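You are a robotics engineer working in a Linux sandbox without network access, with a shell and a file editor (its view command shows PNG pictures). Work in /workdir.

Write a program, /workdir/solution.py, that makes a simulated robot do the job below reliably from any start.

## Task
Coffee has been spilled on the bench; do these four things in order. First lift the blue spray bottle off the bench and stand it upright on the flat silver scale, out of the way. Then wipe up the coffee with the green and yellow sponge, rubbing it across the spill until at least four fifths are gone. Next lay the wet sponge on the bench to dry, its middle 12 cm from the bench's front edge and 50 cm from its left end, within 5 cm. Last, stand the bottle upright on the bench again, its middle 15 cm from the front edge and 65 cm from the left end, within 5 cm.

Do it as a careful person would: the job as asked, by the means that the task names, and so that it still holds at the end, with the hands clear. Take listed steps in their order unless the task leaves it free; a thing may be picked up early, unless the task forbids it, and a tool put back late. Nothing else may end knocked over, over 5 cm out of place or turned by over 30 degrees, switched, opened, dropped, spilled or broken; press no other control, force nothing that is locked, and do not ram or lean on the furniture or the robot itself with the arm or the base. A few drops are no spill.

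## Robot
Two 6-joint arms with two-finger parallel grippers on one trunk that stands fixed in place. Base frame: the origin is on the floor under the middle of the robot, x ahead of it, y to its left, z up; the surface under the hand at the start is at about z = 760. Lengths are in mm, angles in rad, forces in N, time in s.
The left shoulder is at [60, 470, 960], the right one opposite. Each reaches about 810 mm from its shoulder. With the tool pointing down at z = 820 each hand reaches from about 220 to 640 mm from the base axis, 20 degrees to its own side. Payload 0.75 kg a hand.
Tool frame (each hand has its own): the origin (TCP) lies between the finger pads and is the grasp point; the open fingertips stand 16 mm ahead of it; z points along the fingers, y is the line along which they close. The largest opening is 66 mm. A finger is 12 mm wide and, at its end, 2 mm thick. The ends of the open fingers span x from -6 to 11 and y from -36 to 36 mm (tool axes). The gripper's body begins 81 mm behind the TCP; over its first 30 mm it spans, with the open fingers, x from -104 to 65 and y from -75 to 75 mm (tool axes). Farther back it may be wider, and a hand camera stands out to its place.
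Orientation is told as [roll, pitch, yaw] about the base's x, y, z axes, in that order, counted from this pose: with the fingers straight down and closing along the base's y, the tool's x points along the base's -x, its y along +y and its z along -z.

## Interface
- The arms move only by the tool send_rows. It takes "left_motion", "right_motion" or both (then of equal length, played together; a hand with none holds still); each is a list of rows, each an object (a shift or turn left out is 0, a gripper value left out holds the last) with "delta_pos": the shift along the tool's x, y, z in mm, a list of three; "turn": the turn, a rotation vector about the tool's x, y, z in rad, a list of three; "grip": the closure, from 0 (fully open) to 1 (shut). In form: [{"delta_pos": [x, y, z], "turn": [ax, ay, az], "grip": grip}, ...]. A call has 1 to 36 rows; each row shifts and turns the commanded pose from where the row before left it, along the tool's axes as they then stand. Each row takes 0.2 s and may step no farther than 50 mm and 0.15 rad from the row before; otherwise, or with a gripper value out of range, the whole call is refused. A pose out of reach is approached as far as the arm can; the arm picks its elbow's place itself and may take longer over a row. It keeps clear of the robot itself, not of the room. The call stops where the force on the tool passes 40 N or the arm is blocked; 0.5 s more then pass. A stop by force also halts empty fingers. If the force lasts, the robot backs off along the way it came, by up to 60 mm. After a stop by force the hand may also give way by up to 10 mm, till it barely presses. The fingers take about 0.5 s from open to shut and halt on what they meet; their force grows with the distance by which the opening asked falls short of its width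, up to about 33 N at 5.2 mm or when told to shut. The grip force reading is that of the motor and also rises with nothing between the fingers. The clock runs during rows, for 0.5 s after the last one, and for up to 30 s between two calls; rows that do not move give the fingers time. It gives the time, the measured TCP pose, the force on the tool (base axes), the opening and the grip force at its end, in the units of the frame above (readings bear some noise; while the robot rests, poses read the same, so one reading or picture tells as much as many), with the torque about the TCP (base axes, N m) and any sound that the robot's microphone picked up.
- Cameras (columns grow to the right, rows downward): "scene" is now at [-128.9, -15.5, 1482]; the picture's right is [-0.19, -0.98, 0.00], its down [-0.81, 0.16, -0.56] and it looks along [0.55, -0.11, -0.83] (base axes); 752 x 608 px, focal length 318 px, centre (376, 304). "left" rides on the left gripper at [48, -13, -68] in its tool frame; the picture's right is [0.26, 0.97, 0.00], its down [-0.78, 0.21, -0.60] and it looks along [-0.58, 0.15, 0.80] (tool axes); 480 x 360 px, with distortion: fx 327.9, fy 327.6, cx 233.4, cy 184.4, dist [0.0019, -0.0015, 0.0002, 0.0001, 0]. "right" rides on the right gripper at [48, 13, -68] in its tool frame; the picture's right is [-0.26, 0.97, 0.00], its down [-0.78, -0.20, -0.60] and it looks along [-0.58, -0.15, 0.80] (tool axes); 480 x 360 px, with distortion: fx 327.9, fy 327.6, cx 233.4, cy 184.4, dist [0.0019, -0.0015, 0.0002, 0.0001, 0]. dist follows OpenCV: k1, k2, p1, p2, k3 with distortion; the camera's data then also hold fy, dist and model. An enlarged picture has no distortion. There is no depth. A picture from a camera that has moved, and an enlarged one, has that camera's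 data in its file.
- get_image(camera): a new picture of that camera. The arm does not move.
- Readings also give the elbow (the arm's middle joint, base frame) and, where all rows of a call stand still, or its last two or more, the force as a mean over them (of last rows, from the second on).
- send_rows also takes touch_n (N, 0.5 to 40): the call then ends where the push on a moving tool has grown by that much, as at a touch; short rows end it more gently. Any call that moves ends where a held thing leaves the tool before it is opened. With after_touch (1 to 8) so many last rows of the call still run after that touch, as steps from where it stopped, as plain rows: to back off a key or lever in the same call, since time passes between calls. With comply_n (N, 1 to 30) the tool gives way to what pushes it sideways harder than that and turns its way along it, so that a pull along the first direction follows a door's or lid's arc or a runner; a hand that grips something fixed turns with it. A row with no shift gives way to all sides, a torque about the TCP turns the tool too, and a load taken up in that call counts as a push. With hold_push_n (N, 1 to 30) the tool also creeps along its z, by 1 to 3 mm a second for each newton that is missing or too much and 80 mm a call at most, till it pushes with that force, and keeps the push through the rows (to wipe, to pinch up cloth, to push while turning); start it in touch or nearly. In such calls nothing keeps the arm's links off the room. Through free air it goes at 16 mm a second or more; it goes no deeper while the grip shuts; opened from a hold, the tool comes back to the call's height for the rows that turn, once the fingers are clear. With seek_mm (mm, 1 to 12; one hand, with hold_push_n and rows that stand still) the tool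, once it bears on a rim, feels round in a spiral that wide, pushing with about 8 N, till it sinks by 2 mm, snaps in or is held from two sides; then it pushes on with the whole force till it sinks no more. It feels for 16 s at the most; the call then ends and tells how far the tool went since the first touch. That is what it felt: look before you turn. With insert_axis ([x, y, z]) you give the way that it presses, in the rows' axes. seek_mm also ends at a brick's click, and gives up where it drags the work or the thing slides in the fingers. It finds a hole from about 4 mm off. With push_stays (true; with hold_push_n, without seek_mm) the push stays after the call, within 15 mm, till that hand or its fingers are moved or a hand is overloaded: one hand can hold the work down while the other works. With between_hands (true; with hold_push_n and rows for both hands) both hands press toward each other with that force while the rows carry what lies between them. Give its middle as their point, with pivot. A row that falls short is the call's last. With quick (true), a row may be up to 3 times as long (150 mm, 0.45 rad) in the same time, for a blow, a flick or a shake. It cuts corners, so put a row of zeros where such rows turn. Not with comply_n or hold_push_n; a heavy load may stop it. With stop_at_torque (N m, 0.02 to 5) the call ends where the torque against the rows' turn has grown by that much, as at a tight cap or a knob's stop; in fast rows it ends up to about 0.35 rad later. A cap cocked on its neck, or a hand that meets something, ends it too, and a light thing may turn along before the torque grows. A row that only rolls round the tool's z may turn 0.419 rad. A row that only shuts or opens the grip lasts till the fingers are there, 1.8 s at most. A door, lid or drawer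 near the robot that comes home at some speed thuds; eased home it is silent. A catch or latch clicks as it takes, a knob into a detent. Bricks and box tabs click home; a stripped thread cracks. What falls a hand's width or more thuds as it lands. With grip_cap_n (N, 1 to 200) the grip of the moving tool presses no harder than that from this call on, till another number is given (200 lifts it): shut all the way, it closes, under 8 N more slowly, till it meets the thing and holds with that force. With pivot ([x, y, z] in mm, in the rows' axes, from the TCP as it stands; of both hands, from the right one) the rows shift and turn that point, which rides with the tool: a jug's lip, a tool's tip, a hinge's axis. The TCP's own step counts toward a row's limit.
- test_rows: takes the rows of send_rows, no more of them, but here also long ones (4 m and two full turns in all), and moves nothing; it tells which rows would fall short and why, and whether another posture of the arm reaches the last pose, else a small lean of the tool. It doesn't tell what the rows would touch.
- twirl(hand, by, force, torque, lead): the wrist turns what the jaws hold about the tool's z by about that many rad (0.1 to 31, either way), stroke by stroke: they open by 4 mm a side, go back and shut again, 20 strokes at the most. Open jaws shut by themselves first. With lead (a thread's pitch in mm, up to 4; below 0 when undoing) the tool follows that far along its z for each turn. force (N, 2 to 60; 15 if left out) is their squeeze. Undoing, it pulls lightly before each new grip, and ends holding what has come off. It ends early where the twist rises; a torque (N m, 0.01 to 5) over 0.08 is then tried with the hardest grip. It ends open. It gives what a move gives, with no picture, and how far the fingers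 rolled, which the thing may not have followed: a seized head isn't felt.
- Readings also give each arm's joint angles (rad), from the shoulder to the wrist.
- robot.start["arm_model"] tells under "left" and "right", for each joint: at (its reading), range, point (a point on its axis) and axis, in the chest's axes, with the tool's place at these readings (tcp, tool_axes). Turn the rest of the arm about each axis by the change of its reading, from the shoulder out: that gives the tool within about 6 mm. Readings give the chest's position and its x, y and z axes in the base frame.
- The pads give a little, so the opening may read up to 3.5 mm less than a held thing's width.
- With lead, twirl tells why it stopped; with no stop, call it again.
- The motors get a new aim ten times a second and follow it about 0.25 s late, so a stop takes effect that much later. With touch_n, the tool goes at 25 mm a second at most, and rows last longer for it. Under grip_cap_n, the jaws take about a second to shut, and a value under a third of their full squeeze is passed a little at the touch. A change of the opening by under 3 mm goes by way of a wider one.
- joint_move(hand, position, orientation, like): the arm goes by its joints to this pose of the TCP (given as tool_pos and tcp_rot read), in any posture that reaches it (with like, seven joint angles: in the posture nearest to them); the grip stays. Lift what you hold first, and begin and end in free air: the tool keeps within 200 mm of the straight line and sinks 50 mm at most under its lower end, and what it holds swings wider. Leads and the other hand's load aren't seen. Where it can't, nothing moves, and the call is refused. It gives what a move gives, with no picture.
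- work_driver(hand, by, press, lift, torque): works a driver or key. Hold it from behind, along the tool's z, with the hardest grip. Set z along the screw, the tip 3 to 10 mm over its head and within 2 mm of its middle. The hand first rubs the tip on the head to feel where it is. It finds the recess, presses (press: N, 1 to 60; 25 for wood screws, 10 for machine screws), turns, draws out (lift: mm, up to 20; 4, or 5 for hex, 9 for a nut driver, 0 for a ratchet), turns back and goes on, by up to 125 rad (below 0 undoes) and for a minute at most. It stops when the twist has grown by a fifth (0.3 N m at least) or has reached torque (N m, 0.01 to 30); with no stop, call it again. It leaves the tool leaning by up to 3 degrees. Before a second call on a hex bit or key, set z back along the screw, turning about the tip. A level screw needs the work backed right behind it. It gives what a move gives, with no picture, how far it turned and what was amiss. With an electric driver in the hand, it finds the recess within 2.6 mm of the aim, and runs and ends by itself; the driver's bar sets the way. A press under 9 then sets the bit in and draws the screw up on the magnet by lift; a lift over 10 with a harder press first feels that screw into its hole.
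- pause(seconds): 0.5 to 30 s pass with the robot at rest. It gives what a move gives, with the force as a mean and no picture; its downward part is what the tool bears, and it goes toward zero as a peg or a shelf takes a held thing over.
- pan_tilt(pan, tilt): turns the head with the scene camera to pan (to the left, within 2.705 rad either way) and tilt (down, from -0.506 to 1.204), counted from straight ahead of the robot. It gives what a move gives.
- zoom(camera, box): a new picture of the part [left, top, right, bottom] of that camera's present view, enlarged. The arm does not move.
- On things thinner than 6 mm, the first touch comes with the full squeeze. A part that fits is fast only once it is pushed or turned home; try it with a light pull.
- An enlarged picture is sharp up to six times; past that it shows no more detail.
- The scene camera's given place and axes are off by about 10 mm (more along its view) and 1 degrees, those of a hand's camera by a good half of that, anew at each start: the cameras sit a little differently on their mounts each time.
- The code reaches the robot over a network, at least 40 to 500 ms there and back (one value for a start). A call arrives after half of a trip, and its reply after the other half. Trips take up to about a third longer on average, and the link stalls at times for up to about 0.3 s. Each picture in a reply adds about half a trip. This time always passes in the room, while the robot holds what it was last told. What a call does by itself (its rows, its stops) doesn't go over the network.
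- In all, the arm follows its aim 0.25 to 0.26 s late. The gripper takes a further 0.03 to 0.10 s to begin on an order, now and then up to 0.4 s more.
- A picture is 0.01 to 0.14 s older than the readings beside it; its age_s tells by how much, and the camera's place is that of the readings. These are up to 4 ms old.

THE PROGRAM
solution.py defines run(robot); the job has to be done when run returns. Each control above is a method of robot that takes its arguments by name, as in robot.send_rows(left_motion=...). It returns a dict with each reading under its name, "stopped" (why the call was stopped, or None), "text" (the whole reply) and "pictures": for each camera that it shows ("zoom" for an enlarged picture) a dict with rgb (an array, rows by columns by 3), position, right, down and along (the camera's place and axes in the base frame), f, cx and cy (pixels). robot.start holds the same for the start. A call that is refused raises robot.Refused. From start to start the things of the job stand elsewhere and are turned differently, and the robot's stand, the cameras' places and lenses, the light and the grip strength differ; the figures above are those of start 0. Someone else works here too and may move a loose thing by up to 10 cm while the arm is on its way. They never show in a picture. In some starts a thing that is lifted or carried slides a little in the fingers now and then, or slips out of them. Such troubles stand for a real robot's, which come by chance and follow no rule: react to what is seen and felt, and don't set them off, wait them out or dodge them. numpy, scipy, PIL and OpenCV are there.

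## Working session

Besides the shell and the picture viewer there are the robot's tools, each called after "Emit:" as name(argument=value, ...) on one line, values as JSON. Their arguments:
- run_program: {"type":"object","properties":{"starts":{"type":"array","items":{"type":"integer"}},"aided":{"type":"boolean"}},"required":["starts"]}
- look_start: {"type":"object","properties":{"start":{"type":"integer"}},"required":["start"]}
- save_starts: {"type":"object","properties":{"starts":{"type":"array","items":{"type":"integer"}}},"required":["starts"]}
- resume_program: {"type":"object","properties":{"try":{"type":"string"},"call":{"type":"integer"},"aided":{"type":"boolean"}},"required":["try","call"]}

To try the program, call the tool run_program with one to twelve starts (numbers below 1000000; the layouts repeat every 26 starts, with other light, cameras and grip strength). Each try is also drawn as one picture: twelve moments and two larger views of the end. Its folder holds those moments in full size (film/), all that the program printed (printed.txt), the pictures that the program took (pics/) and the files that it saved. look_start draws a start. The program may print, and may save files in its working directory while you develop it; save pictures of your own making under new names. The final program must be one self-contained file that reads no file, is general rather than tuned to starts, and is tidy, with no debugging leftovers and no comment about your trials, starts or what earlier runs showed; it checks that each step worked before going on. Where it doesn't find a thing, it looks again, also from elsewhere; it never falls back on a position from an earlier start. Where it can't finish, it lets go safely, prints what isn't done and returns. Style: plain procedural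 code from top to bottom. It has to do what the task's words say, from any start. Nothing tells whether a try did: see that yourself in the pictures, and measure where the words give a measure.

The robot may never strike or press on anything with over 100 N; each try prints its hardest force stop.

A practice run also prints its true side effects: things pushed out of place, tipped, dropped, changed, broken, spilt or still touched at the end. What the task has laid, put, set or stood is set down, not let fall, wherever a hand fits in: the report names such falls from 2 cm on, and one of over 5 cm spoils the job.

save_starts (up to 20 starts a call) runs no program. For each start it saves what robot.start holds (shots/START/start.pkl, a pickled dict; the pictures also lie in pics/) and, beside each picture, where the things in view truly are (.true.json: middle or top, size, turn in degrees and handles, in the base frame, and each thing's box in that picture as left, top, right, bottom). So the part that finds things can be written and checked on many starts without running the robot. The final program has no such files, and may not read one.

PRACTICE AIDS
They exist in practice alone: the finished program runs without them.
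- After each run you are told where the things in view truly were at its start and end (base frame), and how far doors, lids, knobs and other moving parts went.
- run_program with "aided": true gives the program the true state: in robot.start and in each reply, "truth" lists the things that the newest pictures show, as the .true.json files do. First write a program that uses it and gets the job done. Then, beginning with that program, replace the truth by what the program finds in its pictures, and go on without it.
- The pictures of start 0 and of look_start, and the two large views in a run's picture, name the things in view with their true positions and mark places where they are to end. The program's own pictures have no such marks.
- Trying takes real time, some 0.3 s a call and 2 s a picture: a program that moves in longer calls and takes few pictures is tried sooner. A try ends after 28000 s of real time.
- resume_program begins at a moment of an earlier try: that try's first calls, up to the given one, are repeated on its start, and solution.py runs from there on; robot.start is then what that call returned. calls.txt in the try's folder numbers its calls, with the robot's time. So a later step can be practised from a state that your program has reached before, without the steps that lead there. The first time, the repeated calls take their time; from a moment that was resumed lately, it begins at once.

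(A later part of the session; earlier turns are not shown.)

Emit:
resume_program(try="045_start56", call=61, aided=true)

```text
start 56: the program ran to its end; ended at 120 s after 31 calls; force stops 0; side effects: spray tipped; spray was dropped, not set down; sponge was laid on the spill, not wiped over it; picture: runs/048_start56/film.png
truly, at the start (base frame, mm): glass cleaner bottle middle [424.0, -16.0, 872.0], turned -170.0 degrees; flat digital scale pan top [378.0, -200.0, 778.0], turned -90.0 degrees; bench sponge middle [409.0, 288.0, 776.0]; bench front top [410.0, -350.0, 760.0], turned -90.0 degrees; glass cleaner bottle trigger middle [455.0, -10.0, 940.0], turned to -0.0 degrees (shut 0.0, open 20.0); flat digital scale middle [360.0, -200.0, 769.0], turned -90.0 degrees; flat digital scale tare button middle [274.0, -255.0, 779.0], slid to -0.0 (shut 0.0, open 2.0); black hex nut middle [520.0, -83.0, 767.0], turned -70.0 degrees; thin hex bolt middle [516.0, -42.0, 768.0], turned -12.0 degrees; undersize washer middle [519.0, -122.0, 765.0], turned -90.0 degrees; blue goods tray middle [540.0, -80.0, 771.0], turned -90.0 degrees; long hex bolt middle [560.0, -40.0, 769.0], turned 10.0 degrees; large washer middle [560.0, -120.0, 765.0], turned -90.0 degrees; pen middle [525.0, 100.0, 765.0], turned -94.0 degrees; clear lot key middle [625.0, 19.0, 804.0], slid to -0.0 (shut 0.0, open 4.0); grey console cable middle [635.0, -134.0, 765.0]
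truly, at the end (base frame, mm): glass cleaner bottle middle [549.0, -178.0, 798.0], turned -107.0 degrees; flat digital scale pan top [378.0, -200.0, 778.0], turned -90.0 degrees; bench sponge middle [409.0, 288.0, 776.0]; bench front top [410.0, -350.0, 760.0], turned -90.0 degrees; blue dust cloth middle [350.0, 489.0, 764.0], its own corners [[234.0, 593.0, 764.0], [245.0, 376.0, 763.0], [463.0, 387.0, 767.0], [453.0, 602.0, 765.0]], 100% lying open; flat digital scale tare button middle [274.0, -255.0, 779.0], slid to -0.0 (shut 0.0, open 2.0); old yellow lot card middle [528.0, 520.0, 760.0], its own corners [[493.0, 585.0, 760.0], [487.0, 459.0, 760.0], [563.0, 455.0, 760.0], [569.0, 581.0, 760.0]], 100% lying open; ink pad middle [528.0, 310.0, 767.0], turned -90.0 degrees; red reject tray middle [594.0, -412.0, 774.0], turned -90.0 degrees; flat digital scale middle [360.0, -200.0, 769.0], turned -90.0 degrees; white lot card middle [620.0, 480.0, 760.0], turned -86.0 degrees; green pass tray middle [594.0, -335.0, 774.0], turned -90.0 degrees; ink pad lid middle [602.0, 310.0, 765.0], turned to 182.0 degrees (shut 0.0, open 182.0)
truly, parts that move: glass cleaner bottle trigger turns from 0 (shut) to 20 (open) degrees: -0 at the start, -0 to -0 on the way, -0 at the end; flat digital scale tare button slides from 0 (shut) to 2 (open) mm: -0 at the start, -0 to -0 on the way, -0 at the end; clear lot key slides from 0 (shut) to 4 (open) mm: -0 at the start, -0 to -0 on the way, -0 at the end; ink pad lid turns from 0 (shut) to 182 (open) degrees: 182 at the start, 182 to 182 on the way, 182 at the end; add to lot key slides from 0 (shut) to 4 (open) mm: -0 at the start, -0 to -0 on the way, -0 at the end; measure key slides from 0 (shut) to 4 (open) mm: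 -0 at the start, -0 to -0 on the way, -0 at the end; field knob turns from -35 (shut) to 35 (open) degrees: -35 at the start, -35 to -35 on the way, -35 at the end
neither arm reaches the fallen bottle
STATE [549.0, -178.0, 798.0] tilt 96
neither arm reaches the fallen bottle
STATE [549.0, -178.0, 798.0] tilt 96
neither arm reaches the fallen bottle
STATE [549.0, -178.0, 798.0] tilt 96
```

Emit:
resume_program(try="045_start64", call=60, aided=true)

```text
start 64: the program ran to its end; ended at 105 s after 31 calls; force stops 0; side effects: spray tipped; pen was pushed out of place; spray was dropped, not set down; sponge was laid on the spill, not wiped over it; picture: runs/049_start64/film.png
truly, at the start (base frame, mm): glass cleaner bottle middle [408.0, -126.0, 872.0], turned 93.0 degrees; flat digital scale pan top [378.0, -300.0, 778.0], turned -90.0 degrees; bench sponge middle [398.0, 77.0, 776.0]; bench front top [410.0, -450.0, 760.0], turned -90.0 degrees; glass cleaner bottle trigger middle [410.0, -156.0, 940.0], turned to -0.0 degrees (shut 0.0, open 20.0); flat digital scale middle [360.0, -300.0, 769.0], turned -90.0 degrees; pen middle [525.0, 0.0, 765.0], turned -94.0 degrees; undersize washer middle [519.0, -222.0, 765.0], turned -90.0 degrees; flat digital scale tare button middle [274.0, -355.0, 779.0], slid to -0.0 (shut 0.0, open 2.0); large washer middle [560.0, -220.0, 765.0], turned -90.0 degrees; ink pad middle [528.0, 210.0, 767.0], turned -90.0 degrees; green pass tray middle [594.0, -435.0, 774.0], turned -90.0 degrees; black hex nut middle [520.0, -183.0, 767.0], turned -70.0 degrees; count key middle [625.0, 81.0, 804.0], slid to -0.0 (shut 0.0, open 4.0); measure key middle [625.0, 27.0, 804.0], slid to -0.0 (shut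 0.0, open 4.0); blue goods tray middle [540.0, -180.0, 771.0], turned -90.0 degrees
truly, at the end (base frame, mm): glass cleaner bottle middle [498.0, -38.0, 783.0], turned 154.0 degrees; flat digital scale pan top [378.0, -300.0, 778.0], turned -90.0 degrees; bench sponge middle [443.0, 25.0, 776.0]; bench front top [410.0, -450.0, 760.0], turned -90.0 degrees; blue dust cloth middle [350.0, 389.0, 764.0], its own corners [[234.0, 493.0, 764.0], [245.0, 276.0, 763.0], [463.0, 287.0, 767.0], [453.0, 502.0, 765.0]], 100% lying open; flat digital scale tare button middle [274.0, -355.0, 779.0], slid to -0.0 (shut 0.0, open 2.0); flat digital scale middle [360.0, -300.0, 769.0], turned -90.0 degrees; old yellow lot card middle [528.0, 420.0, 760.0], its own corners [[493.0, 485.0, 760.0], [487.0, 358.0, 760.0], [563.0, 354.0, 760.0], [569.0, 481.0, 760.0]], 100% lying open; red reject tray middle [594.0, -512.0, 774.0], turned -90.0 degrees; green pass tray middle [594.0, -435.0, 774.0], turned -90.0 degrees; ink pad middle [528.0, 210.0, 767.0], turned -90.0 degrees; white lot card middle [620.0, 380.0, 760.0], turned -86.0 degrees
truly, parts that move: glass cleaner bottle trigger turns from 0 (shut) to 20 (open) degrees: -0 at the start, -0 to -0 on the way, -0 at the end; flat digital scale tare button slides from 0 (shut) to 2 (open) mm: -0 at the start, -0 to -0 on the way, -0 at the end; count key slides from 0 (shut) to 4 (open) mm: -0 at the start, -0 to -0 on the way, -0 at the end; measure key slides from 0 (shut) to 4 (open) mm: -0 at the start, -0 to -0 on the way, -0 at the end; clear lot key slides from 0 (shut) to 4 (open) mm: -0 at the start, -0 to -0 on the way, -0 at the end; add to lot key slides from 0 (shut) to 4 (open) mm: -0 at the start, -0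 to -0 on the way, -0 at the end; field knob turns from -35 (shut) to 35 (open) degrees: -35 at the start, -35 to -35 on the way, -35 at the end
neither arm reaches the fallen bottle
STATE [498.0, -38.0, 783.0] tilt 94
neither arm reaches the fallen bottle
STATE [498.0, -38.0, 783.0] tilt 94
neither arm reaches the fallen bottle
STATE [498.0, -38.0, 783.0] tilt 94
```

Emit:
resume_program(try="045_start61", call=128, aided=true)

```text
start 61: the program ran to its end; ended at 348 s after 80 calls; force stops 0; side effects: spray tipped; sponge was laid on the spill, not wiped over it; picture: runs/050_start61/film.png
truly, at the start (base frame, mm): glass cleaner bottle middle [425.0, -37.0, 872.0], turned -4.0 degrees; flat digital scale pan top [378.0, -200.0, 778.0], turned -90.0 degrees; bench sponge middle [422.0, 88.0, 776.0]; bench front top [410.0, -350.0, 760.0], turned -90.0 degrees; glass cleaner bottle trigger middle [394.0, -35.0, 940.0], turned to -0.0 degrees (shut 0.0, open 20.0); flat digital scale middle [360.0, -200.0, 769.0], turned -90.0 degrees; flat digital scale tare button middle [274.0, -255.0, 779.0], slid to -0.0 (shut 0.0, open 2.0); undersize washer middle [519.0, -122.0, 765.0], turned -90.0 degrees; black hex nut middle [520.0, -83.0, 767.0], turned -70.0 degrees; thin hex bolt middle [516.0, -42.0, 768.0], turned -12.0 degrees; blue goods tray middle [540.0, -80.0, 771.0], turned -90.0 degrees; large washer middle [560.0, -120.0, 765.0], turned -90.0 degrees; long hex bolt middle [560.0, -40.0, 769.0], turned 10.0 degrees; pen middle [525.0, 100.0, 765.0], turned -94.0 degrees; ink pad middle [528.0, 310.0, 767.0], turned -90.0 degrees; measure key middle [625.0, 127.0, 804.0], slid to -0.0 (shut 0.0, open 4.0)
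truly, at the end (base frame, mm): glass cleaner bottle middle [479.0, -25.0, 795.0], turned -90.0 degrees; flat digital scale pan top [378.0, -201.0, 778.0], turned -90.0 degrees; bench sponge middle [413.0, 83.0, 776.0]; bench front top [410.0, -350.0, 760.0], turned -90.0 degrees; blue dust cloth middle [350.0, 489.0, 764.0], its own corners [[234.0, 593.0, 764.0], [245.0, 376.0, 763.0], [463.0, 387.0, 767.0], [453.0, 602.0, 765.0]], 100% lying open; flat digital scale tare button middle [273.0, -255.0, 779.0], slid to -0.0 (shut 0.0, open 2.0); old yellow lot card middle [528.0, 520.0, 760.0], its own corners [[493.0, 585.0, 760.0], [487.0, 458.0, 760.0], [563.0, 454.0, 760.0], [569.0, 581.0, 760.0]], 100% lying open; ink pad middle [528.0, 310.0, 767.0], turned -90.0 degrees; red reject tray middle [594.0, -412.0, 774.0], turned -90.0 degrees; flat digital scale middle [360.0, -201.0, 769.0], turned -90.0 degrees; white lot card middle [620.0, 480.0, 760.0], turned -86.0 degrees; green pass tray middle [594.0, -335.0, 774.0], turned -90.0 degrees; ink pad lid middle [602.0, 310.0, 765.0], turned to 182.0 degrees (shut 0.0, open 182.0)
truly, parts that move: glass cleaner bottle trigger turns from 0 (shut) to 20 (open) degrees: -0 at the start, -0 to -0 on the way, -0 at the end; flat digital scale tare button slides from 0 (shut) to 2 (open) mm: -0 at the start, -0 to -0 on the way, -0 at the end; measure key slides from 0 (shut) to 4 (open) mm: -0 at the start, -0 to -0 on the way, -0 at the end; clear lot key slides from 0 (shut) to 4 (open) mm: -0 at the start, -0 to -0 on the way, -0 at the end; ink pad lid turns from 0 (shut) to 182 (open) degrees: 182 at the start, 182 to 182 on the way, 182 at the end; add to lot key slides from 0 (shut) to 4 (open) mm: -0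 at the start, -0 to -0 on the way, -0 at the end; field knob turns from -35 (shut) to 35 (open) degrees: -35 at the start, -35 to -35 on the way, -35 at the end; count key slides from 0 (shut) to 4 (open) mm: -0 at the start, -0 to -0 on the way, -0 at the end
the left arm was stopped: stopped in row 9 (left hand): the held thing left the tool; the commanded pose is no
STATE [308.0, 79.0, 782.0] tilt 95
STATE [479.0, -25.0, 795.0] tilt 85
neither arm reaches the fallen bottle
STATE [479.0, -25.0, 795.0] tilt 85
```

Emit:
resume_program(try="045_start65", call=256, aided=true)

```text
start 65: the program ran to its end; ended at 514 s after 48 calls; force stops 0; side effects: sponge was laid on the spill, not wiped over it; picture: runs/051_start65/film.png
truly, at the start (base frame, mm): glass cleaner bottle middle [434.0, 36.0, 872.0], turned -68.0 degrees; flat digital scale pan top [378.0, -150.0, 778.0], turned -90.0 degrees; bench sponge middle [363.0, 206.0, 776.0]; bench front top [410.0, -300.0, 760.0], turned -90.0 degrees; glass cleaner bottle trigger middle [422.0, 64.0, 940.0], turned to -0.0 degrees (shut 0.0, open 20.0); flat digital scale middle [360.0, -150.0, 769.0], turned -90.0 degrees; flat digital scale tare button middle [274.0, -205.0, 779.0], slid to -0.0 (shut 0.0, open 2.0); black hex nut middle [520.0, -33.0, 767.0], turned -70.0 degrees; undersize washer middle [519.0, -72.0, 765.0], turned -90.0 degrees; thin hex bolt middle [516.0, 8.0, 768.0], turned -12.0 degrees; blue goods tray middle [540.0, -30.0, 771.0], turned -90.0 degrees; large washer middle [560.0, -70.0, 765.0], turned -90.0 degrees; long hex bolt middle [560.0, 10.0, 769.0], turned 10.0 degrees; pen middle [525.0, 150.0, 765.0], turned -94.0 degrees; grey console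 cable middle [635.0, -85.0, 765.0]; add to lot key middle [625.0, 123.0, 804.0], slid to -0.0 (shut 0.0, open 4.0)
truly, at the end (base frame, mm): glass cleaner bottle middle [379.0, -7.0, 872.0], turned 92.0 degrees; flat digital scale pan top [378.0, -150.0, 778.0], turned -90.0 degrees; bench sponge middle [395.0, 227.0, 776.0]; bench front top [410.0, -300.0, 760.0], turned -90.0 degrees; blue dust cloth middle [350.0, 539.0, 764.0], its own corners [[234.0, 643.0, 764.0], [245.0, 426.0, 763.0], [463.0, 437.0, 767.0], [453.0, 652.0, 765.0]], 100% lying open; ink pad middle [528.0, 360.0, 767.0], turned -90.0 degrees; old yellow lot card middle [528.0, 570.0, 760.0], its own corners [[494.0, 635.0, 760.0], [487.0, 508.0, 760.0], [563.0, 504.0, 760.0], [569.0, 631.0, 760.0]], 100% lying open; flat digital scale tare button middle [274.0, -205.0, 779.0], slid to -0.0 (shut 0.0, open 2.0); ink pad lid middle [602.0, 360.0, 765.0], turned to 182.0 degrees (shut 0.0, open 182.0); red reject tray middle [594.0, -362.0, 774.0], turned -90.0 degrees; white lot card middle [620.0, 530.0, 760.0], turned -86.0 degrees
truly, parts that move: glass cleaner bottle trigger turns from 0 (shut) to 20 (open) degrees: -0 at the start, -0 to -0 on the way, -0 at the end; flat digital scale tare button slides from 0 (shut) to 2 (open) mm: -0 at the start, -0 to -0 on the way, -0 at the end; add to lot key slides from 0 (shut) to 4 (open) mm: -0 at the start, -0 to -0 on the way, -0 at the end; ink pad lid turns from 0 (shut) to 182 (open) degrees: 182 at the start, 182 to 182 on the way, 182 at the end; measure key slides from 0 (shut) to 4 (open) mm: -0 at the start, -0 to -0 on the way, -0 at the end; count key slides from 0 (shut) to 4 (open) mm: -0 at the start, -0 to -0 on the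 way, -0 at the end; top lamp switch turns from -22 (shut) to 22 (open) degrees: 22 at the start, 22 to 22 on the way, 22 at the end; field knob turns from -35 (shut) to 35 (open) degrees: -35 at the start, -35 to -35 on the way, -35 at the end
STATE [379.0, -7.0, 872.0] tilt 0
```

```bash
cd /workdir && wc -l src/*.py && cat src/a_head.py src/b_vision.py
```

```text
   64 src/a_head.py
  429 src/b_vision.py
  210 src/c_motion.py
  223 src/d_look.py
  476 src/e_task.py
   34 src/y_drop.py
   14 src/y_resume.py
   80 src/z_debug.py
 1530 total
"""Stand a spray bottle on the scale, wipe up a coffee spill, then put sponge and bottle in their places.

Lengths are in mm, angles in rad, all in the base frame unless a name says otherwise.
A pose is a position and a rotation matrix.
"""
import itertools

import cv2
import numpy as np
from scipy.ndimage import map_coordinates
from scipy.optimize import least_squares, minimize
from scipy.spatial.transform import Rotation

# The task: places as (from the bench's front edge, from its left end).
SPONGE_PLACE = (120.0, 500.0)
BOTTLE_PLACE = (150.0, 650.0)
SPONGE_STOPOVER = (190.0, 440.0)

# The things.
BENCH_Z = 760.0
FREE_DEPTH = 320.0  # from the front edge; trays and instruments stand farther back
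SCALE_TOP_Z = BENCH_Z + 18.0
SCALE_HALF = np.array([110.0, 85.0])
SCALE_MARKS = np.array([[-85.0, 0.0], [-85.0, -55.0]])
PAN_BEHIND_MIDDLE = 18.0
BOTTLE_MIDDLE = np.array([5.0, 0.0, 0.0])
BOTTLE_NECK = np.array([0.0, 0.0, 153.0])
BOTTLE_HALF_DEPTH = 26.0
SPONGE_HALF = np.array([47.0, 32.3])
SPONGE_HEIGHT = 32.0

# Where the TCP holds the bottle and where the fingertips hold the sponge, in the things' own frames.
BOTTLE_GRIP = np.array([2.0, 0.0, 211.0])
SPONGE_GRIP = np.array([0.0, 0.0, 11.0])
CARRY_HEIGHT = 42.0
PAST_TRIGGER = 0.3  # the closure at which the fingers pass between the bottle's neck and its trigger
SPONGE_LIFT = 24.0
SPONGE_SLIDE = 72.0

# The robot.
UP = np.array([0.0, 0.0, 1.0])
TOOL_DOWN = np.diag([-1.0, 1.0, -1.0])
SHOULDER = {"left": np.array([60.0, 470.0, 960.0]), "right": np.array([60.0, -470.0, 960.0])}
PARK = {"left": np.array([310.0, 450.0, 1070.0]), "right": np.array([310.0, -500.0, 1070.0])}
TRAVEL_Z = 1050.0
UPPER_ARM, FOREARM, WRIST_TO_TCP = 306.0, 300.0, 200.0
JOINT_LAG = np.array([2.0, 18.0, 0.0, 7.0, 3.0, 3.0, 2.0]) / 1000  # how far friction holds each joint back
WRIST_BEND = 5  # the number of that joint
FINGERTIPS = np.array([2.0, 0.0, 16.0])
# Outline of one open finger in the tool frame, as the hand camera sees it.
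FINGER_OUTLINE = np.array([[14.2, 45.3, -14], [7.2, 34.6, 16], [7.0, 33.3, 16], [-2.8, 33.3, 16], [-12.0, 35.4, -14]])
# Corners of one open finger and of the whole gripper in the tool frame, with a margin.
FINGER_HULL = np.array([[x, y, 16] for x in (-3.5, 8) for y in (33, 35.5)]
                       + [[x, y, -45] for x in (-23, 23) for y in (36, 58)])
GRIPPER_HULL = np.array([[x, side * y, z] for side in (1, -1) for x, y, z in (
    (20, 25, 25), (-20, 25, 25), (80, 40, -55), (70, 85, -110), (-110, 85, -90), (55, 55, -250), (-55, 55, -250))])
# How far off the scene camera may sit on its mount: shifts along its axes and turns about them.
MOUNT_PLAY = np.repeat([12.0, 0.02], 3)

# The robot's latest reply, and what has been found out or taken hold of in this run.
readings = {}
known = {}


# ---------------------------------------------------------------- geometry

def about_z(angle):
    return Rotation.from_euler("z", angle).as_matrix()


def heading_of(vector):
    return float(np.arctan2(vector[1], vector[0]))


def wrap(angle):
    return (angle + np.pi) % (2 * np.pi) - np.pi


def camera_axes(pic):
    return np.array([pic["right"], pic["down"], pic["along"]]).T


def to_pixels(pic, in_camera):
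    depth = np.maximum(in_camera[..., 2:], 5.0)
    return (pic["cx"], pic["cy"]) + pic["f"] * in_camera[..., :2] / depth


def project(pic, points):
    return to_pixels(pic, (np.asarray(points, float) - pic["position"]) @ camera_axes(pic))


def on_bench(pic, pixels):
    """The points at bench height that show at these pixels."""
    rays = np.c_[(pixels - (pic["cx"], pic["cy"])) / pic["f"], np.ones(len(pixels))] @ camera_axes(pic).T
    return pic["position"] + rays * (BENCH_Z - pic["position"][2]) / rays[:, 2:]


def remounted(pic, mount):
    """The picture with its camera shifted by mount[:3] and turned by mount[3:], both in the camera's axes."""
    axes = camera_axes(pic)
    right, down, along = (axes @ Rotation.from_rotvec(mount[3:]).as_matrix()).T
    return {**pic, "position": pic["position"] + axes @ mount[:3], "right": right, "down": down, "along": along}


def grid(x_range, y_range, step, z):
    """Points of a level plane; rows run along x, columns along y."""
    x, y = np.meshgrid(np.arange(*x_range, step), np.arange(*y_range, step), indexing="ij")
    return np.dstack([x, y, np.full(x.shape, z)])


def sample(pic, image, points):
    """Values of an image of this picture where the points (rows by columns by 3) show."""
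    pixels = project(pic, points).astype(np.float32)
    return cv2.remap(image, pixels[..., 0], pixels[..., 1], cv2.INTER_LINEAR)


# ---------------------------------------------------------------- colours and shapes

def ramp(value, zero, one):
    return np.clip((value - zero) / (one - zero), 0, 1)


def colour_maps(pic):
    """How strongly each pixel has each colour of interest, from 0 to 1."""
    if "colours" not in pic:
        smooth = cv2.GaussianBlur(pic["rgb"].astype(np.float32) / 255, (0, 0), 0.7)
        hue, sat, val = cv2.split(cv2.cvtColor(smooth, cv2.COLOR_RGB2HSV))
        lit = ramp(val, 0.04, 0.09)
        blue = ramp(hue, 195, 205) * ramp(hue, 255, 240) * ramp(sat, 0.35, 0.65) * lit
        green = ramp(hue, 70, 95) * ramp(hue, 185, 170) * ramp(sat, 0.11, 0.22) * lit
        pic["colours"] = {
            "orange": ramp(hue, 8, 16) * ramp(hue, 48, 42) * ramp(sat, 0.55, 0.8) * ramp(val, 0.08, 0.16),
            "yellow": ramp(hue, 30, 37) * ramp(hue, 95, 70) * ramp(sat + (hue - 40) / 120, 0.4, 0.52) * lit,
            "brown": ramp(hue, 2, 10) * ramp(hue, 50, 42) * ramp(sat, 0.45, 0.7) * lit,
            "green": green,
            "blue": blue,
            "blue or green": np.minimum(blue + green, 1),
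            "saturation": sat,
            "log": np.log(smooth.mean(axis=2) + 0.03),
        }
    return pic["colours"]


def oval(half_x, half_y, z, power=1.0):
    angle = np.linspace(0, 2 * np.pi, 20, endpoint=False)
    unit = np.c_[np.cos(angle), np.sin(angle)]
    return np.c_[np.sign(unit) * abs(unit) ** power * (half_x, half_y), np.full(len(angle), z)]


def slab(outline_xz, half_y):
    return np.array([[x, y, z] for x, z in outline_xz for y in (-half_y, half_y)], float)


def rounded_block(half, radius, z_low, z_high):
    angle = np.radians(np.arange(7.5, 360, 15))
    unit = np.c_[np.cos(angle), np.sin(angle)]
    outline = np.sign(unit) * (half - radius) + unit * radius
    return np.array([[x, y, z] for x, y in outline for z in (z_low, z_high)])


def reframed(thing, rot, origin):
    """The thing with its origin moved to that point of it, and turned about it by rot."""
    return {**thing, "parts": [(colour, (points - origin) @ rot.T) for colour, points in thing["parts"]]}


# Each thing is a set of convex parts with their share of two colours. Its origin is the middle of
# its underside and z points up; x points along the bottle's nozzle and along the sponge's length.
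BOTTLE = {
    "name": "bottle",
    "carried at": BOTTLE_GRIP[2] + CARRY_HEIGHT,
    "most lean": np.radians(76),
    "colours": ("orange", "blue or green"),
    "weights": (1.0, 0.5),
    "yaws": np.radians(np.arange(0, 360, 30)),
    "parts": [
        ((0, 1), np.r_[oval(41, 26, 4, 0.8), oval(41, 26, 15, 0.8)]),
        ((0, 0.85), np.r_[oval(41, 26, 15, 0.8), oval(41, 26, 57, 0.8)]),
        ((0, 0), np.r_[oval(41, 27, 15, 0.8)[12:19], oval(41, 27, 57, 0.8)[12:19]]),
        ((0, 0.95), np.r_[oval(41, 26, 57, 0.8), oval(41, 26, 86, 0.8)]),
        ((0, 1), np.r_[oval(41, 26, 86, 0.8), oval(27, 19, 115), oval(12, 12, 142)]),
        ((0, 1), np.r_[oval(12.5, 12.5, 142), oval(12.5, 12.5, 164)]),
        ((1, 0), np.r_[oval(16, 16, 164), oval(16, 16, 181.5)]),
        ((1, 0), np.r_[oval(10, 10, 181.5), oval(10, 10, 196)]),
        ((0, 0), slab([(-38, 194), (0, 194), (45, 203), (45, 224), (-27, 225)], 11.6)),
        ((0, 0), slab([(-41, 183.5), (-35, 183.5), (-18, 194), (-27, 225)], 11.6)),
        ((1, 0), slab([(45, 206), (58, 206), (58, 221), (45, 221)], 7.5)),
        ((1, 0), slab([(32, 203), (38, 203), (46.7, 176.5), (40.7, 176.5)], 6.4)),
        ((1, 0), slab([(39.6, 156), (43.8, 156), (46.7, 176.5), (40.7, 176.5)], 6.4)),
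    ],
}
SPONGE = {
    "name": "sponge",
    "carried at": 40.0,
    "most lean": np.radians(40),
    "colours": ("green", "yellow"),
    "weights": (1.0, 0.5),
    "yaws": np.radians(np.arange(0, 180, 30)),
    "parts": [
        ((0, 1), rounded_block(SPONGE_HALF, 8, 0, 25)),
        ((1, 0), rounded_block(SPONGE_HALF - 0.5, 8, 25, SPONGE_HEIGHT - 0.5)),
    ],
}
# The sponge standing on a long edge, with its yellow side toward y.
SPONGE_ON_EDGE = {
    **reframed(SPONGE, Rotation.from_euler("x", np.pi / 2).as_matrix(), (0, -SPONGE_HALF[1], SPONGE_HEIGHT / 2)),
    "yaws": BOTTLE["yaws"],
}
# The bottle's rotation when it lies on one or the other flat side, with its head toward x.
ON_ITS_SIDE = Rotation.from_euler("zy", [(90, 93), (-90, 93)], degrees=True).as_matrix()
# How far off a first guess at a pose may be: shifts along x, y and z, tilts about x and y, and yaw.
LEVEL = (40, 40, 0, 0, 0, 1.0)
GRIPPED = (30, 30, 0, 0, 0, 0.03)
HANGING = (8, 8, 18, 0.1, 0.1, 0.1)
FROM_AFAR = (30, 30, 4, 0.05, 0.05, 0.1)
FROM_NEAR = (15, 15, 4, 0.04, 0.04, 0.05)
NUDGED = (15, 15, 4, 0.04, 0.04, 0.1)
PINCHED = (20, 20, 4, 0, 0, 0.1)
PROPPED = (30, 30, 12, 0.15, 0.1, 0.1)
CLINGING = (15, 15, 25, 0.3, 0.3, 0.15)


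# ---------------------------------------------------------------- fitting a shape to a picture

def outlines(pic, thing, pos, rot):
    """The parts' outlines in the picture with their colours, farthest first."""
    axes = camera_axes(pic)
    parts = [(colour, (points @ rot.T + pos - pic["position"]) @ axes) for colour, points in thing["parts"]]
    parts.sort(key=lambda part: -np.linalg.norm(part[1], axis=1).min())
    return [(colour, cv2.convexHull(to_pixels(pic, points).astype(np.float32))[:, 0]) for colour, points in parts]


def cut_window(pic, thing, pos, rot, size):
    """The colour maps around the thing, scaled so that it spans about `size` pixels."""
    corners = np.vstack([outline for _, outline in outlines(pic, thing, pos, rot)])
    limit = np.array(pic["rgb"].shape[1::-1])
    low, high = np.clip(corners.min(axis=0), 0, limit), np.clip(corners.max(axis=0), 0, limit)
    span = max((high - low).max(), 20.0)
    low = np.clip(low - 0.35 * span, 0, limit - 8).astype(int)
    high = np.clip(high + 0.35 * span, low + 8, limit).astype(int)
    shape = np.maximum((high - low) * size / span, 4).astype(int)
    maps = colour_maps(pic)
    layers = [maps[name] for name in thing["colours"]] + [pic.get("unhidden", np.ones_like(maps["log"]))]
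    cut = cv2.resize(np.dstack(layers)[low[1]:high[1], low[0]:high[0]], tuple(shape), interpolation=cv2.INTER_AREA)
    return {"low": low, "scale": shape / (high - low), "seen": cut[..., :2], "unhidden": cut[..., 2:]}


def draw(pic, thing, pos, rot, window):
    """The colour maps that the thing would give in the window."""
    rows, columns = window["seen"].shape[:2]
    canvas = np.zeros((3 * rows, 3 * columns, 3), np.uint8)
    for colour, outline in outlines(pic, thing, pos, rot):
        corners = (outline + 0.5 - window["low"]) * 3 * window["scale"] - 0.5
        cv2.fillConvexPoly(canvas, np.round(16 * corners).astype(np.int32), (255 * colour[0], 255 * colour[1], 0), 8, 4)
    return cv2.resize(canvas, (columns, rows), interpolation=cv2.INTER_AREA)[..., :2].astype(np.float32) / 255


def nudged(pos, rot, change, pivot):
    """The pose shifted by change[:3], turned about its z by change[5] and tilted about the pivot by change[3:5]."""
    tilt = Rotation.from_rotvec(np.r_[change[3:5], 0]).as_matrix()
    return pivot + tilt @ (pos + change[:3] - pivot), tilt @ rot @ about_z(change[5])


def refine(pic, thing, pos, rot, spread, sizes, rounds=8):
    """The pose near the given one that fits the picture best, found by Gauss-Newton steps in ever finer windows.

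    `spread` tells how far off each number of nudged() is likely to be; 0 keeps that number as it is.
    """
    spread = np.array(spread, float)
    pivot = pic.get("pivot", pos)
    change = np.zeros(6)
    for size in sizes:
        window = cut_window(pic, thing, *nudged(pos, rot, change, pivot), size)
        pixel = np.linalg.norm(pos - pic["position"]) / (pic["f"] * window["scale"][0])
        blur = max(1.0, 55 / size)
        weight = window["unhidden"] * np.float32(thing["weights"]) * np.float32(pixel * np.sqrt(1.4 * blur / size))
        steps = np.diag(np.repeat([0.7, 0.014], 3) * pixel)[spread > 0]

        def misfit(trial):
            drawn = draw(pic, thing, *nudged(pos, rot, trial, pivot), window)
            difference = cv2.GaussianBlur((drawn - window["seen"]) * weight, (0, 0), blur)
            return np.r_[difference.ravel(), trial / (spread + 1e-9)]

        error = misfit(change)
        for _ in range(rounds):
            slopes = np.array([misfit(change + step) - misfit(change - step) for step in steps]) / 2
            stride = -np.linalg.solve(slopes @ slopes.T, slopes @ error) @ steps
            trials = [(misfit(change + share * stride), share) for share in (2.0, 1.0, 0.4)]
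            better, share = min(trials, key=lambda trial: trial[0] @ trial[0])
            if better @ better > 0.9999 * (error @ error):
                break
            change, error = change + share * stride, better
    return nudged(pos, rot, change, pivot)


def agreement(pic, thing, pos, rot):
    """For each of the thing's two colours, the share of its expected area that shows that colour."""
    window = cut_window(pic, thing, pos, rot, 100)
    drawn = draw(pic, thing, pos, rot, window) * window["unhidden"]
    return np.minimum(drawn, window["seen"]).sum(axis=(0, 1)) / (drawn.sum(axis=(0, 1)) + 10)


def fit_level(pic, thing, pos):
    """Pose of a thing that rests level at the height of pos, somewhere near it, at any yaw."""
    fits = [refine(pic, thing, pos, about_z(yaw), LEVEL, (36,), 5) for yaw in thing["yaws"]]
    fits.sort(key=lambda fit: -agreement(pic, thing, *fit) @ thing["weights"])
    fits = [refine(pic, thing, *fit, LEVEL, (110,)) for fit in fits[:3]]
    return max(fits, key=lambda fit: agreement(pic, thing, *fit) @ thing["weights"])


def fit_fallen(pic, neck):
    """Pose of a bottle that lies with its neck near this place, maybe propped up by something."""
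    fits = []
    for lying in ON_ITS_SIDE:
        shape = reframed(BOTTLE, lying, BOTTLE_NECK)
        pos, rot = refine(pic, shape, *fit_level(pic, shape, neck), PROPPED, (60, 130))
        fits.append((pos - rot @ lying @ BOTTLE_NECK, rot @ lying))
    return max(fits, key=lambda fit: agreement(pic, BOTTLE, *fit) @ BOTTLE["weights"])


def peaks(score, points, count, apart):
    """The places of the highest scores, some way apart."""
    score, found = score.copy(), []
    while len(found) < count and score.max() > 0.1:
        found.append(points[np.unravel_index(score.argmax(), score.shape)])
        score[np.linalg.norm(points - found[-1], axis=2) < apart] = 0
    return found


def bottle_candidates(pic):
    """Places where something blue stands up under something orange."""
    maps = colour_maps(pic)
    points = grid((200, 640), (-480, 480), 5.0, BENCH_Z)
    blue = np.mean([sample(pic, maps["blue"], points + z * UP) for z in range(90, 151, 10)], axis=0)
    orange = cv2.blur(cv2.dilate(sample(pic, maps["orange"], points + 178 * UP), np.ones((5, 5))), (7, 7))
    return peaks(cv2.blur(blue, (5, 3)) * (0.2 + 0.8 * orange), points, 4, 60)


def neck_candidates(pic):
    """Places just over the bench where something orange lies next to something blue."""
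    maps = colour_maps(pic)
    points = grid((200, 720), (-520, 560), 5.0, BENCH_Z + BOTTLE_HALF_DEPTH)
    orange, blue = (sample(pic, maps[name], points) for name in ("orange", "blue"))
    return peaks(6 * cv2.blur(orange, (7, 7)) * cv2.blur(blue, (7, 7)), points, 3, 70)


def sponge_candidates(pic):
    """Places of sponge-sized green or yellow patches, greener and nearer ones first."""
    maps = colour_maps(pic)
    points = grid((200, 660), (-480, 560), 5.0, BENCH_Z)
    colour = cv2.blur(sample(pic, maps["green"] + 0.5 * maps["yellow"], points + SPONGE_HEIGHT * UP), (13, 13))
    return peaks(colour * (1 - points[..., 0] / 900), points, 5, 70)


# ---------------------------------------------------------------- bench, scale and spill in a picture

def innermost_edge(pic, start, outward, length, width):
    """The first long, straight step from light to dark on the way outward from start, at bench height.

    Gives the middle of that line and its turn from square to `outward`, or None.
    """
    maps = colour_maps(pic)
    usable = cv2.erode(np.float32(maps["blue"] < 0.15), np.ones((5, 5)))
    points = grid((0, width), (-length / 2, length / 2), 2.0, 0.0)
    turns = np.arange(-0.12, 0.121, 0.004)
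    scores = []
    for turn in turns:
        sheared = points - points[..., 1:2] * (np.tan(turn), 0, 0)
        placed = sheared @ about_z(outward).T + start
        view, valid = sample(pic, maps["log"], placed), sample(pic, usable, placed) > 0.99
        scores.append((np.clip(view[:-3] - view[3:], -0.15, 0.15) * valid[:-3] * valid[3:]).mean(axis=1))
    scores = np.array(scores)
    best = cv2.GaussianBlur(scores, (3, 3), 0).max(axis=0)
    strong = np.flatnonzero(best > max(0.6 * best.max(), 0.045))
    if len(strong) == 0:
        return None
    row = strong[0] + best[strong[0]:strong[0] + 6].argmax()
    turn = turns[cv2.GaussianBlur(scores, (3, 3), 0)[:, row].argmax()]
    return start + about_z(outward) @ (points[[row, row + 3], 0, 0].mean(), 0, 0), turn


def bench_edges(pic):
    """A point of the bench's front edge, a point of its left end and the heading square to the front edge."""
    front = innermost_edge(pic, np.array([420.0, 50.0, BENCH_Z]), np.pi, 800, 300)
    if front is None:
        return None
    point, heading = front
    end = innermost_edge(pic, point + about_z(heading) @ (250, 250, 0), heading + np.pi / 2, 480, 650)
    return None if end is None else (point, end[0], heading)


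def scale_outline(pic, heading, around, radius):
    """Middle, yaw and clearness of the scale within `radius` of a place.

    It is a light, uncoloured rectangle with dark figures and a dark button near its front.
    """
    maps = colour_maps(pic)
    points = grid((-radius - 120, radius + 120), (-radius - 100, radius + 100), 2.5, 0.0)
    half_x, half_y = np.round(SCALE_HALF / 2.5).astype(int)
    best = (-1.0, None, None)
    for yaw in heading + np.radians(np.arange(-44, 45, 2)):
        placed = points @ about_z(yaw).T + around
        view = sample(pic, maps["log"], placed)
        along_x = np.roll(view, -1, 0) - np.roll(view, 1, 0)
        along_y = np.roll(view, -1, 1) - np.roll(view, 1, 1)
        sides = []
        for sign in (1, -1):
            across = cv2.dilate(cv2.blur(np.clip(sign * along_x, -0.1, 0.25), (2 * half_y - 11, 1)), np.ones((3, 1)))
            flank = cv2.dilate(cv2.blur(np.clip(sign * along_y, -0.1, 0.25), (1, 2 * half_x - 11)), np.ones((1, 3)))
            sides += [np.roll(across, sign * half_x, 0), np.roll(flank, sign * half_y, 1)]
        specks = cv2.morphologyEx(view, cv2.MORPH_BLACKHAT, np.ones((11, 11)))
        specks = ramp(cv2.blur(np.minimum(specks, 0.5), (7, 5)), 0.05, 0.25)
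        marks = np.minimum(*(np.roll(specks, np.round(-mark / 2.5).astype(int), (0, 1)) for mark in SCALE_MARKS))
        coloured = cv2.blur(sample(pic, maps["blue or green"], placed), (2 * half_y, 2 * half_x))
        score = cv2.GaussianBlur(np.mean(sides, axis=0) / 0.25 + 0.25 * marks - ramp(coloured, 0.25, 0.5), (0, 0), 0.8)
        score[(np.linalg.norm(points, axis=2) > radius) | (placed[..., 0] < 260) | (placed[..., 0] > 560)] = -1
        index = np.unravel_index(score.argmax(), score.shape)
        if score[index] > best[0]:
            best = (float(score[index]), placed[index], yaw)
    return best[1], best[2], best[0]


def brown_patches(pic, points):
    """Mask, on a grid of bench points, of the brown patches with their glints filled in."""
    brown = np.uint8(sample(pic, colour_maps(pic)["brown"], points) > 0.5)
    contours, _ = cv2.findContours(brown, cv2.RETR_EXTERNAL, cv2.CHAIN_APPROX_SIMPLE)
    return cv2.drawContours(brown, contours, -1, 1, cv2.FILLED)


# ---------------------------------------------------------------- how the cameras sit on their mounts

def bench_matches(first, second):
    """For each of two pictures, the pixels at which the same details of the bench top show."""
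    points = grid((230, 680), (-500, 800), 2.0, BENCH_Z)
    levels = [sample(pic, colour_maps(pic)["log"], points) for pic in (first, second)]
    views = [np.uint8(np.clip(128 + 150 * (level - cv2.GaussianBlur(level, (0, 0), 8)), 0, 255)) for level in levels]
    here = cv2.goodFeaturesToTrack(views[0], 300, 0.02, 6)
    if here is None:
        return np.empty((2, 0, 2))
    there = cv2.calcOpticalFlowPyrLK(views[0], views[1], here, None, winSize=(17, 17), maxLevel=3)[0]
    back = cv2.calcOpticalFlowPyrLK(views[1], views[0], there, None, winSize=(17, 17), maxLevel=3)[0]
    sure = np.linalg.norm(back - here, axis=2) < 0.5
    return [project(pic, points[0, 0] + 2.0 * np.c_[cells[sure][:, ::-1], np.zeros(sure.sum())])
            for pic, cells in ((first, here), (second, there))]


def head_mount(pics):
    """How far the scene camera sits from its stated pose, from pictures at several poses of the head.

    Only with the true pose do the details of the bench top come to lie at the same places in all of them.
    """
    matches = [(pic, *bench_matches(pics[0], pic)) for pic in pics[1:]]

    def misfit(mount):
        first = remounted(pics[0], mount)
        misses = [project(remounted(pic, mount), on_bench(first, here)) - there for pic, here, there in matches]
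        return np.r_[np.concatenate(misses).ravel(), 0.1 * mount / MOUNT_PLAY]

    mount = np.zeros(6)
    for tolerance in (2.0, 0.3):
        mount = least_squares(misfit, mount, loss="cauchy", f_scale=tolerance, x_scale=MOUNT_PLAY).x
    return mount if (abs(misfit(mount)) < 0.5).sum() > 200 else np.zeros(6)


def finger_score(pics, offsets, gap):
    """How well the fingers' outline lies on dark-to-light edges if the camera sits off by each offset."""
    share = np.linspace(0.1, 0.9, 14)[:, None]
    starts, ends = [], []
    for side, (first, second) in itertools.product((1, -1), ((0, 1), (2, 3), (2, 3), (3, 4))):
        a, b = FINGER_OUTLINE[[first, second][::side]] * (1, side, 1)
        starts.append(a + (b - a) * share)
        ends.append(a + (b - a) * (share + 0.01))
    total = 0.0
    for pic in pics:
        here, ahead = (project(pic, np.vstack(points) - offsets[:, None]) for points in (starts, ends))
        along = (ahead - here) / np.linalg.norm(ahead - here, axis=-1, keepdims=True)
        inward = gap * along[..., ::-1] * (1, -1)
        outer, inner = (map_coordinates(pic["level"], np.moveaxis(at[..., ::-1], -1, 0), order=1, mode="nearest")
                        for at in (here - inward, here + inward))
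        total = total + np.tanh((outer - inner) / 4).mean(axis=-1)
    return total / len(pics)


def hand_mount(pics):
    """How far a hand camera sits from its stated place, from pictures (in the tool frame) of the open fingers."""
    across = np.arange(-18, 18.1, 1.5)
    offsets = np.array(list(itertools.product(across, across, np.arange(-16, 17, 4.0)))) @ camera_axes(pics[0]).T
    first = offsets[finger_score(pics, offsets, 3.5).argmax()]
    for gap in (3.0, 1.5):
        first = minimize(lambda offset: -finger_score(pics, offset[None], gap)[0], first, method="Nelder-Mead",
                         options={"initial_simplex": first + np.eye(4, 3, -1), "xatol": 0.03, "fatol": 1e-4}).x
    return first
```

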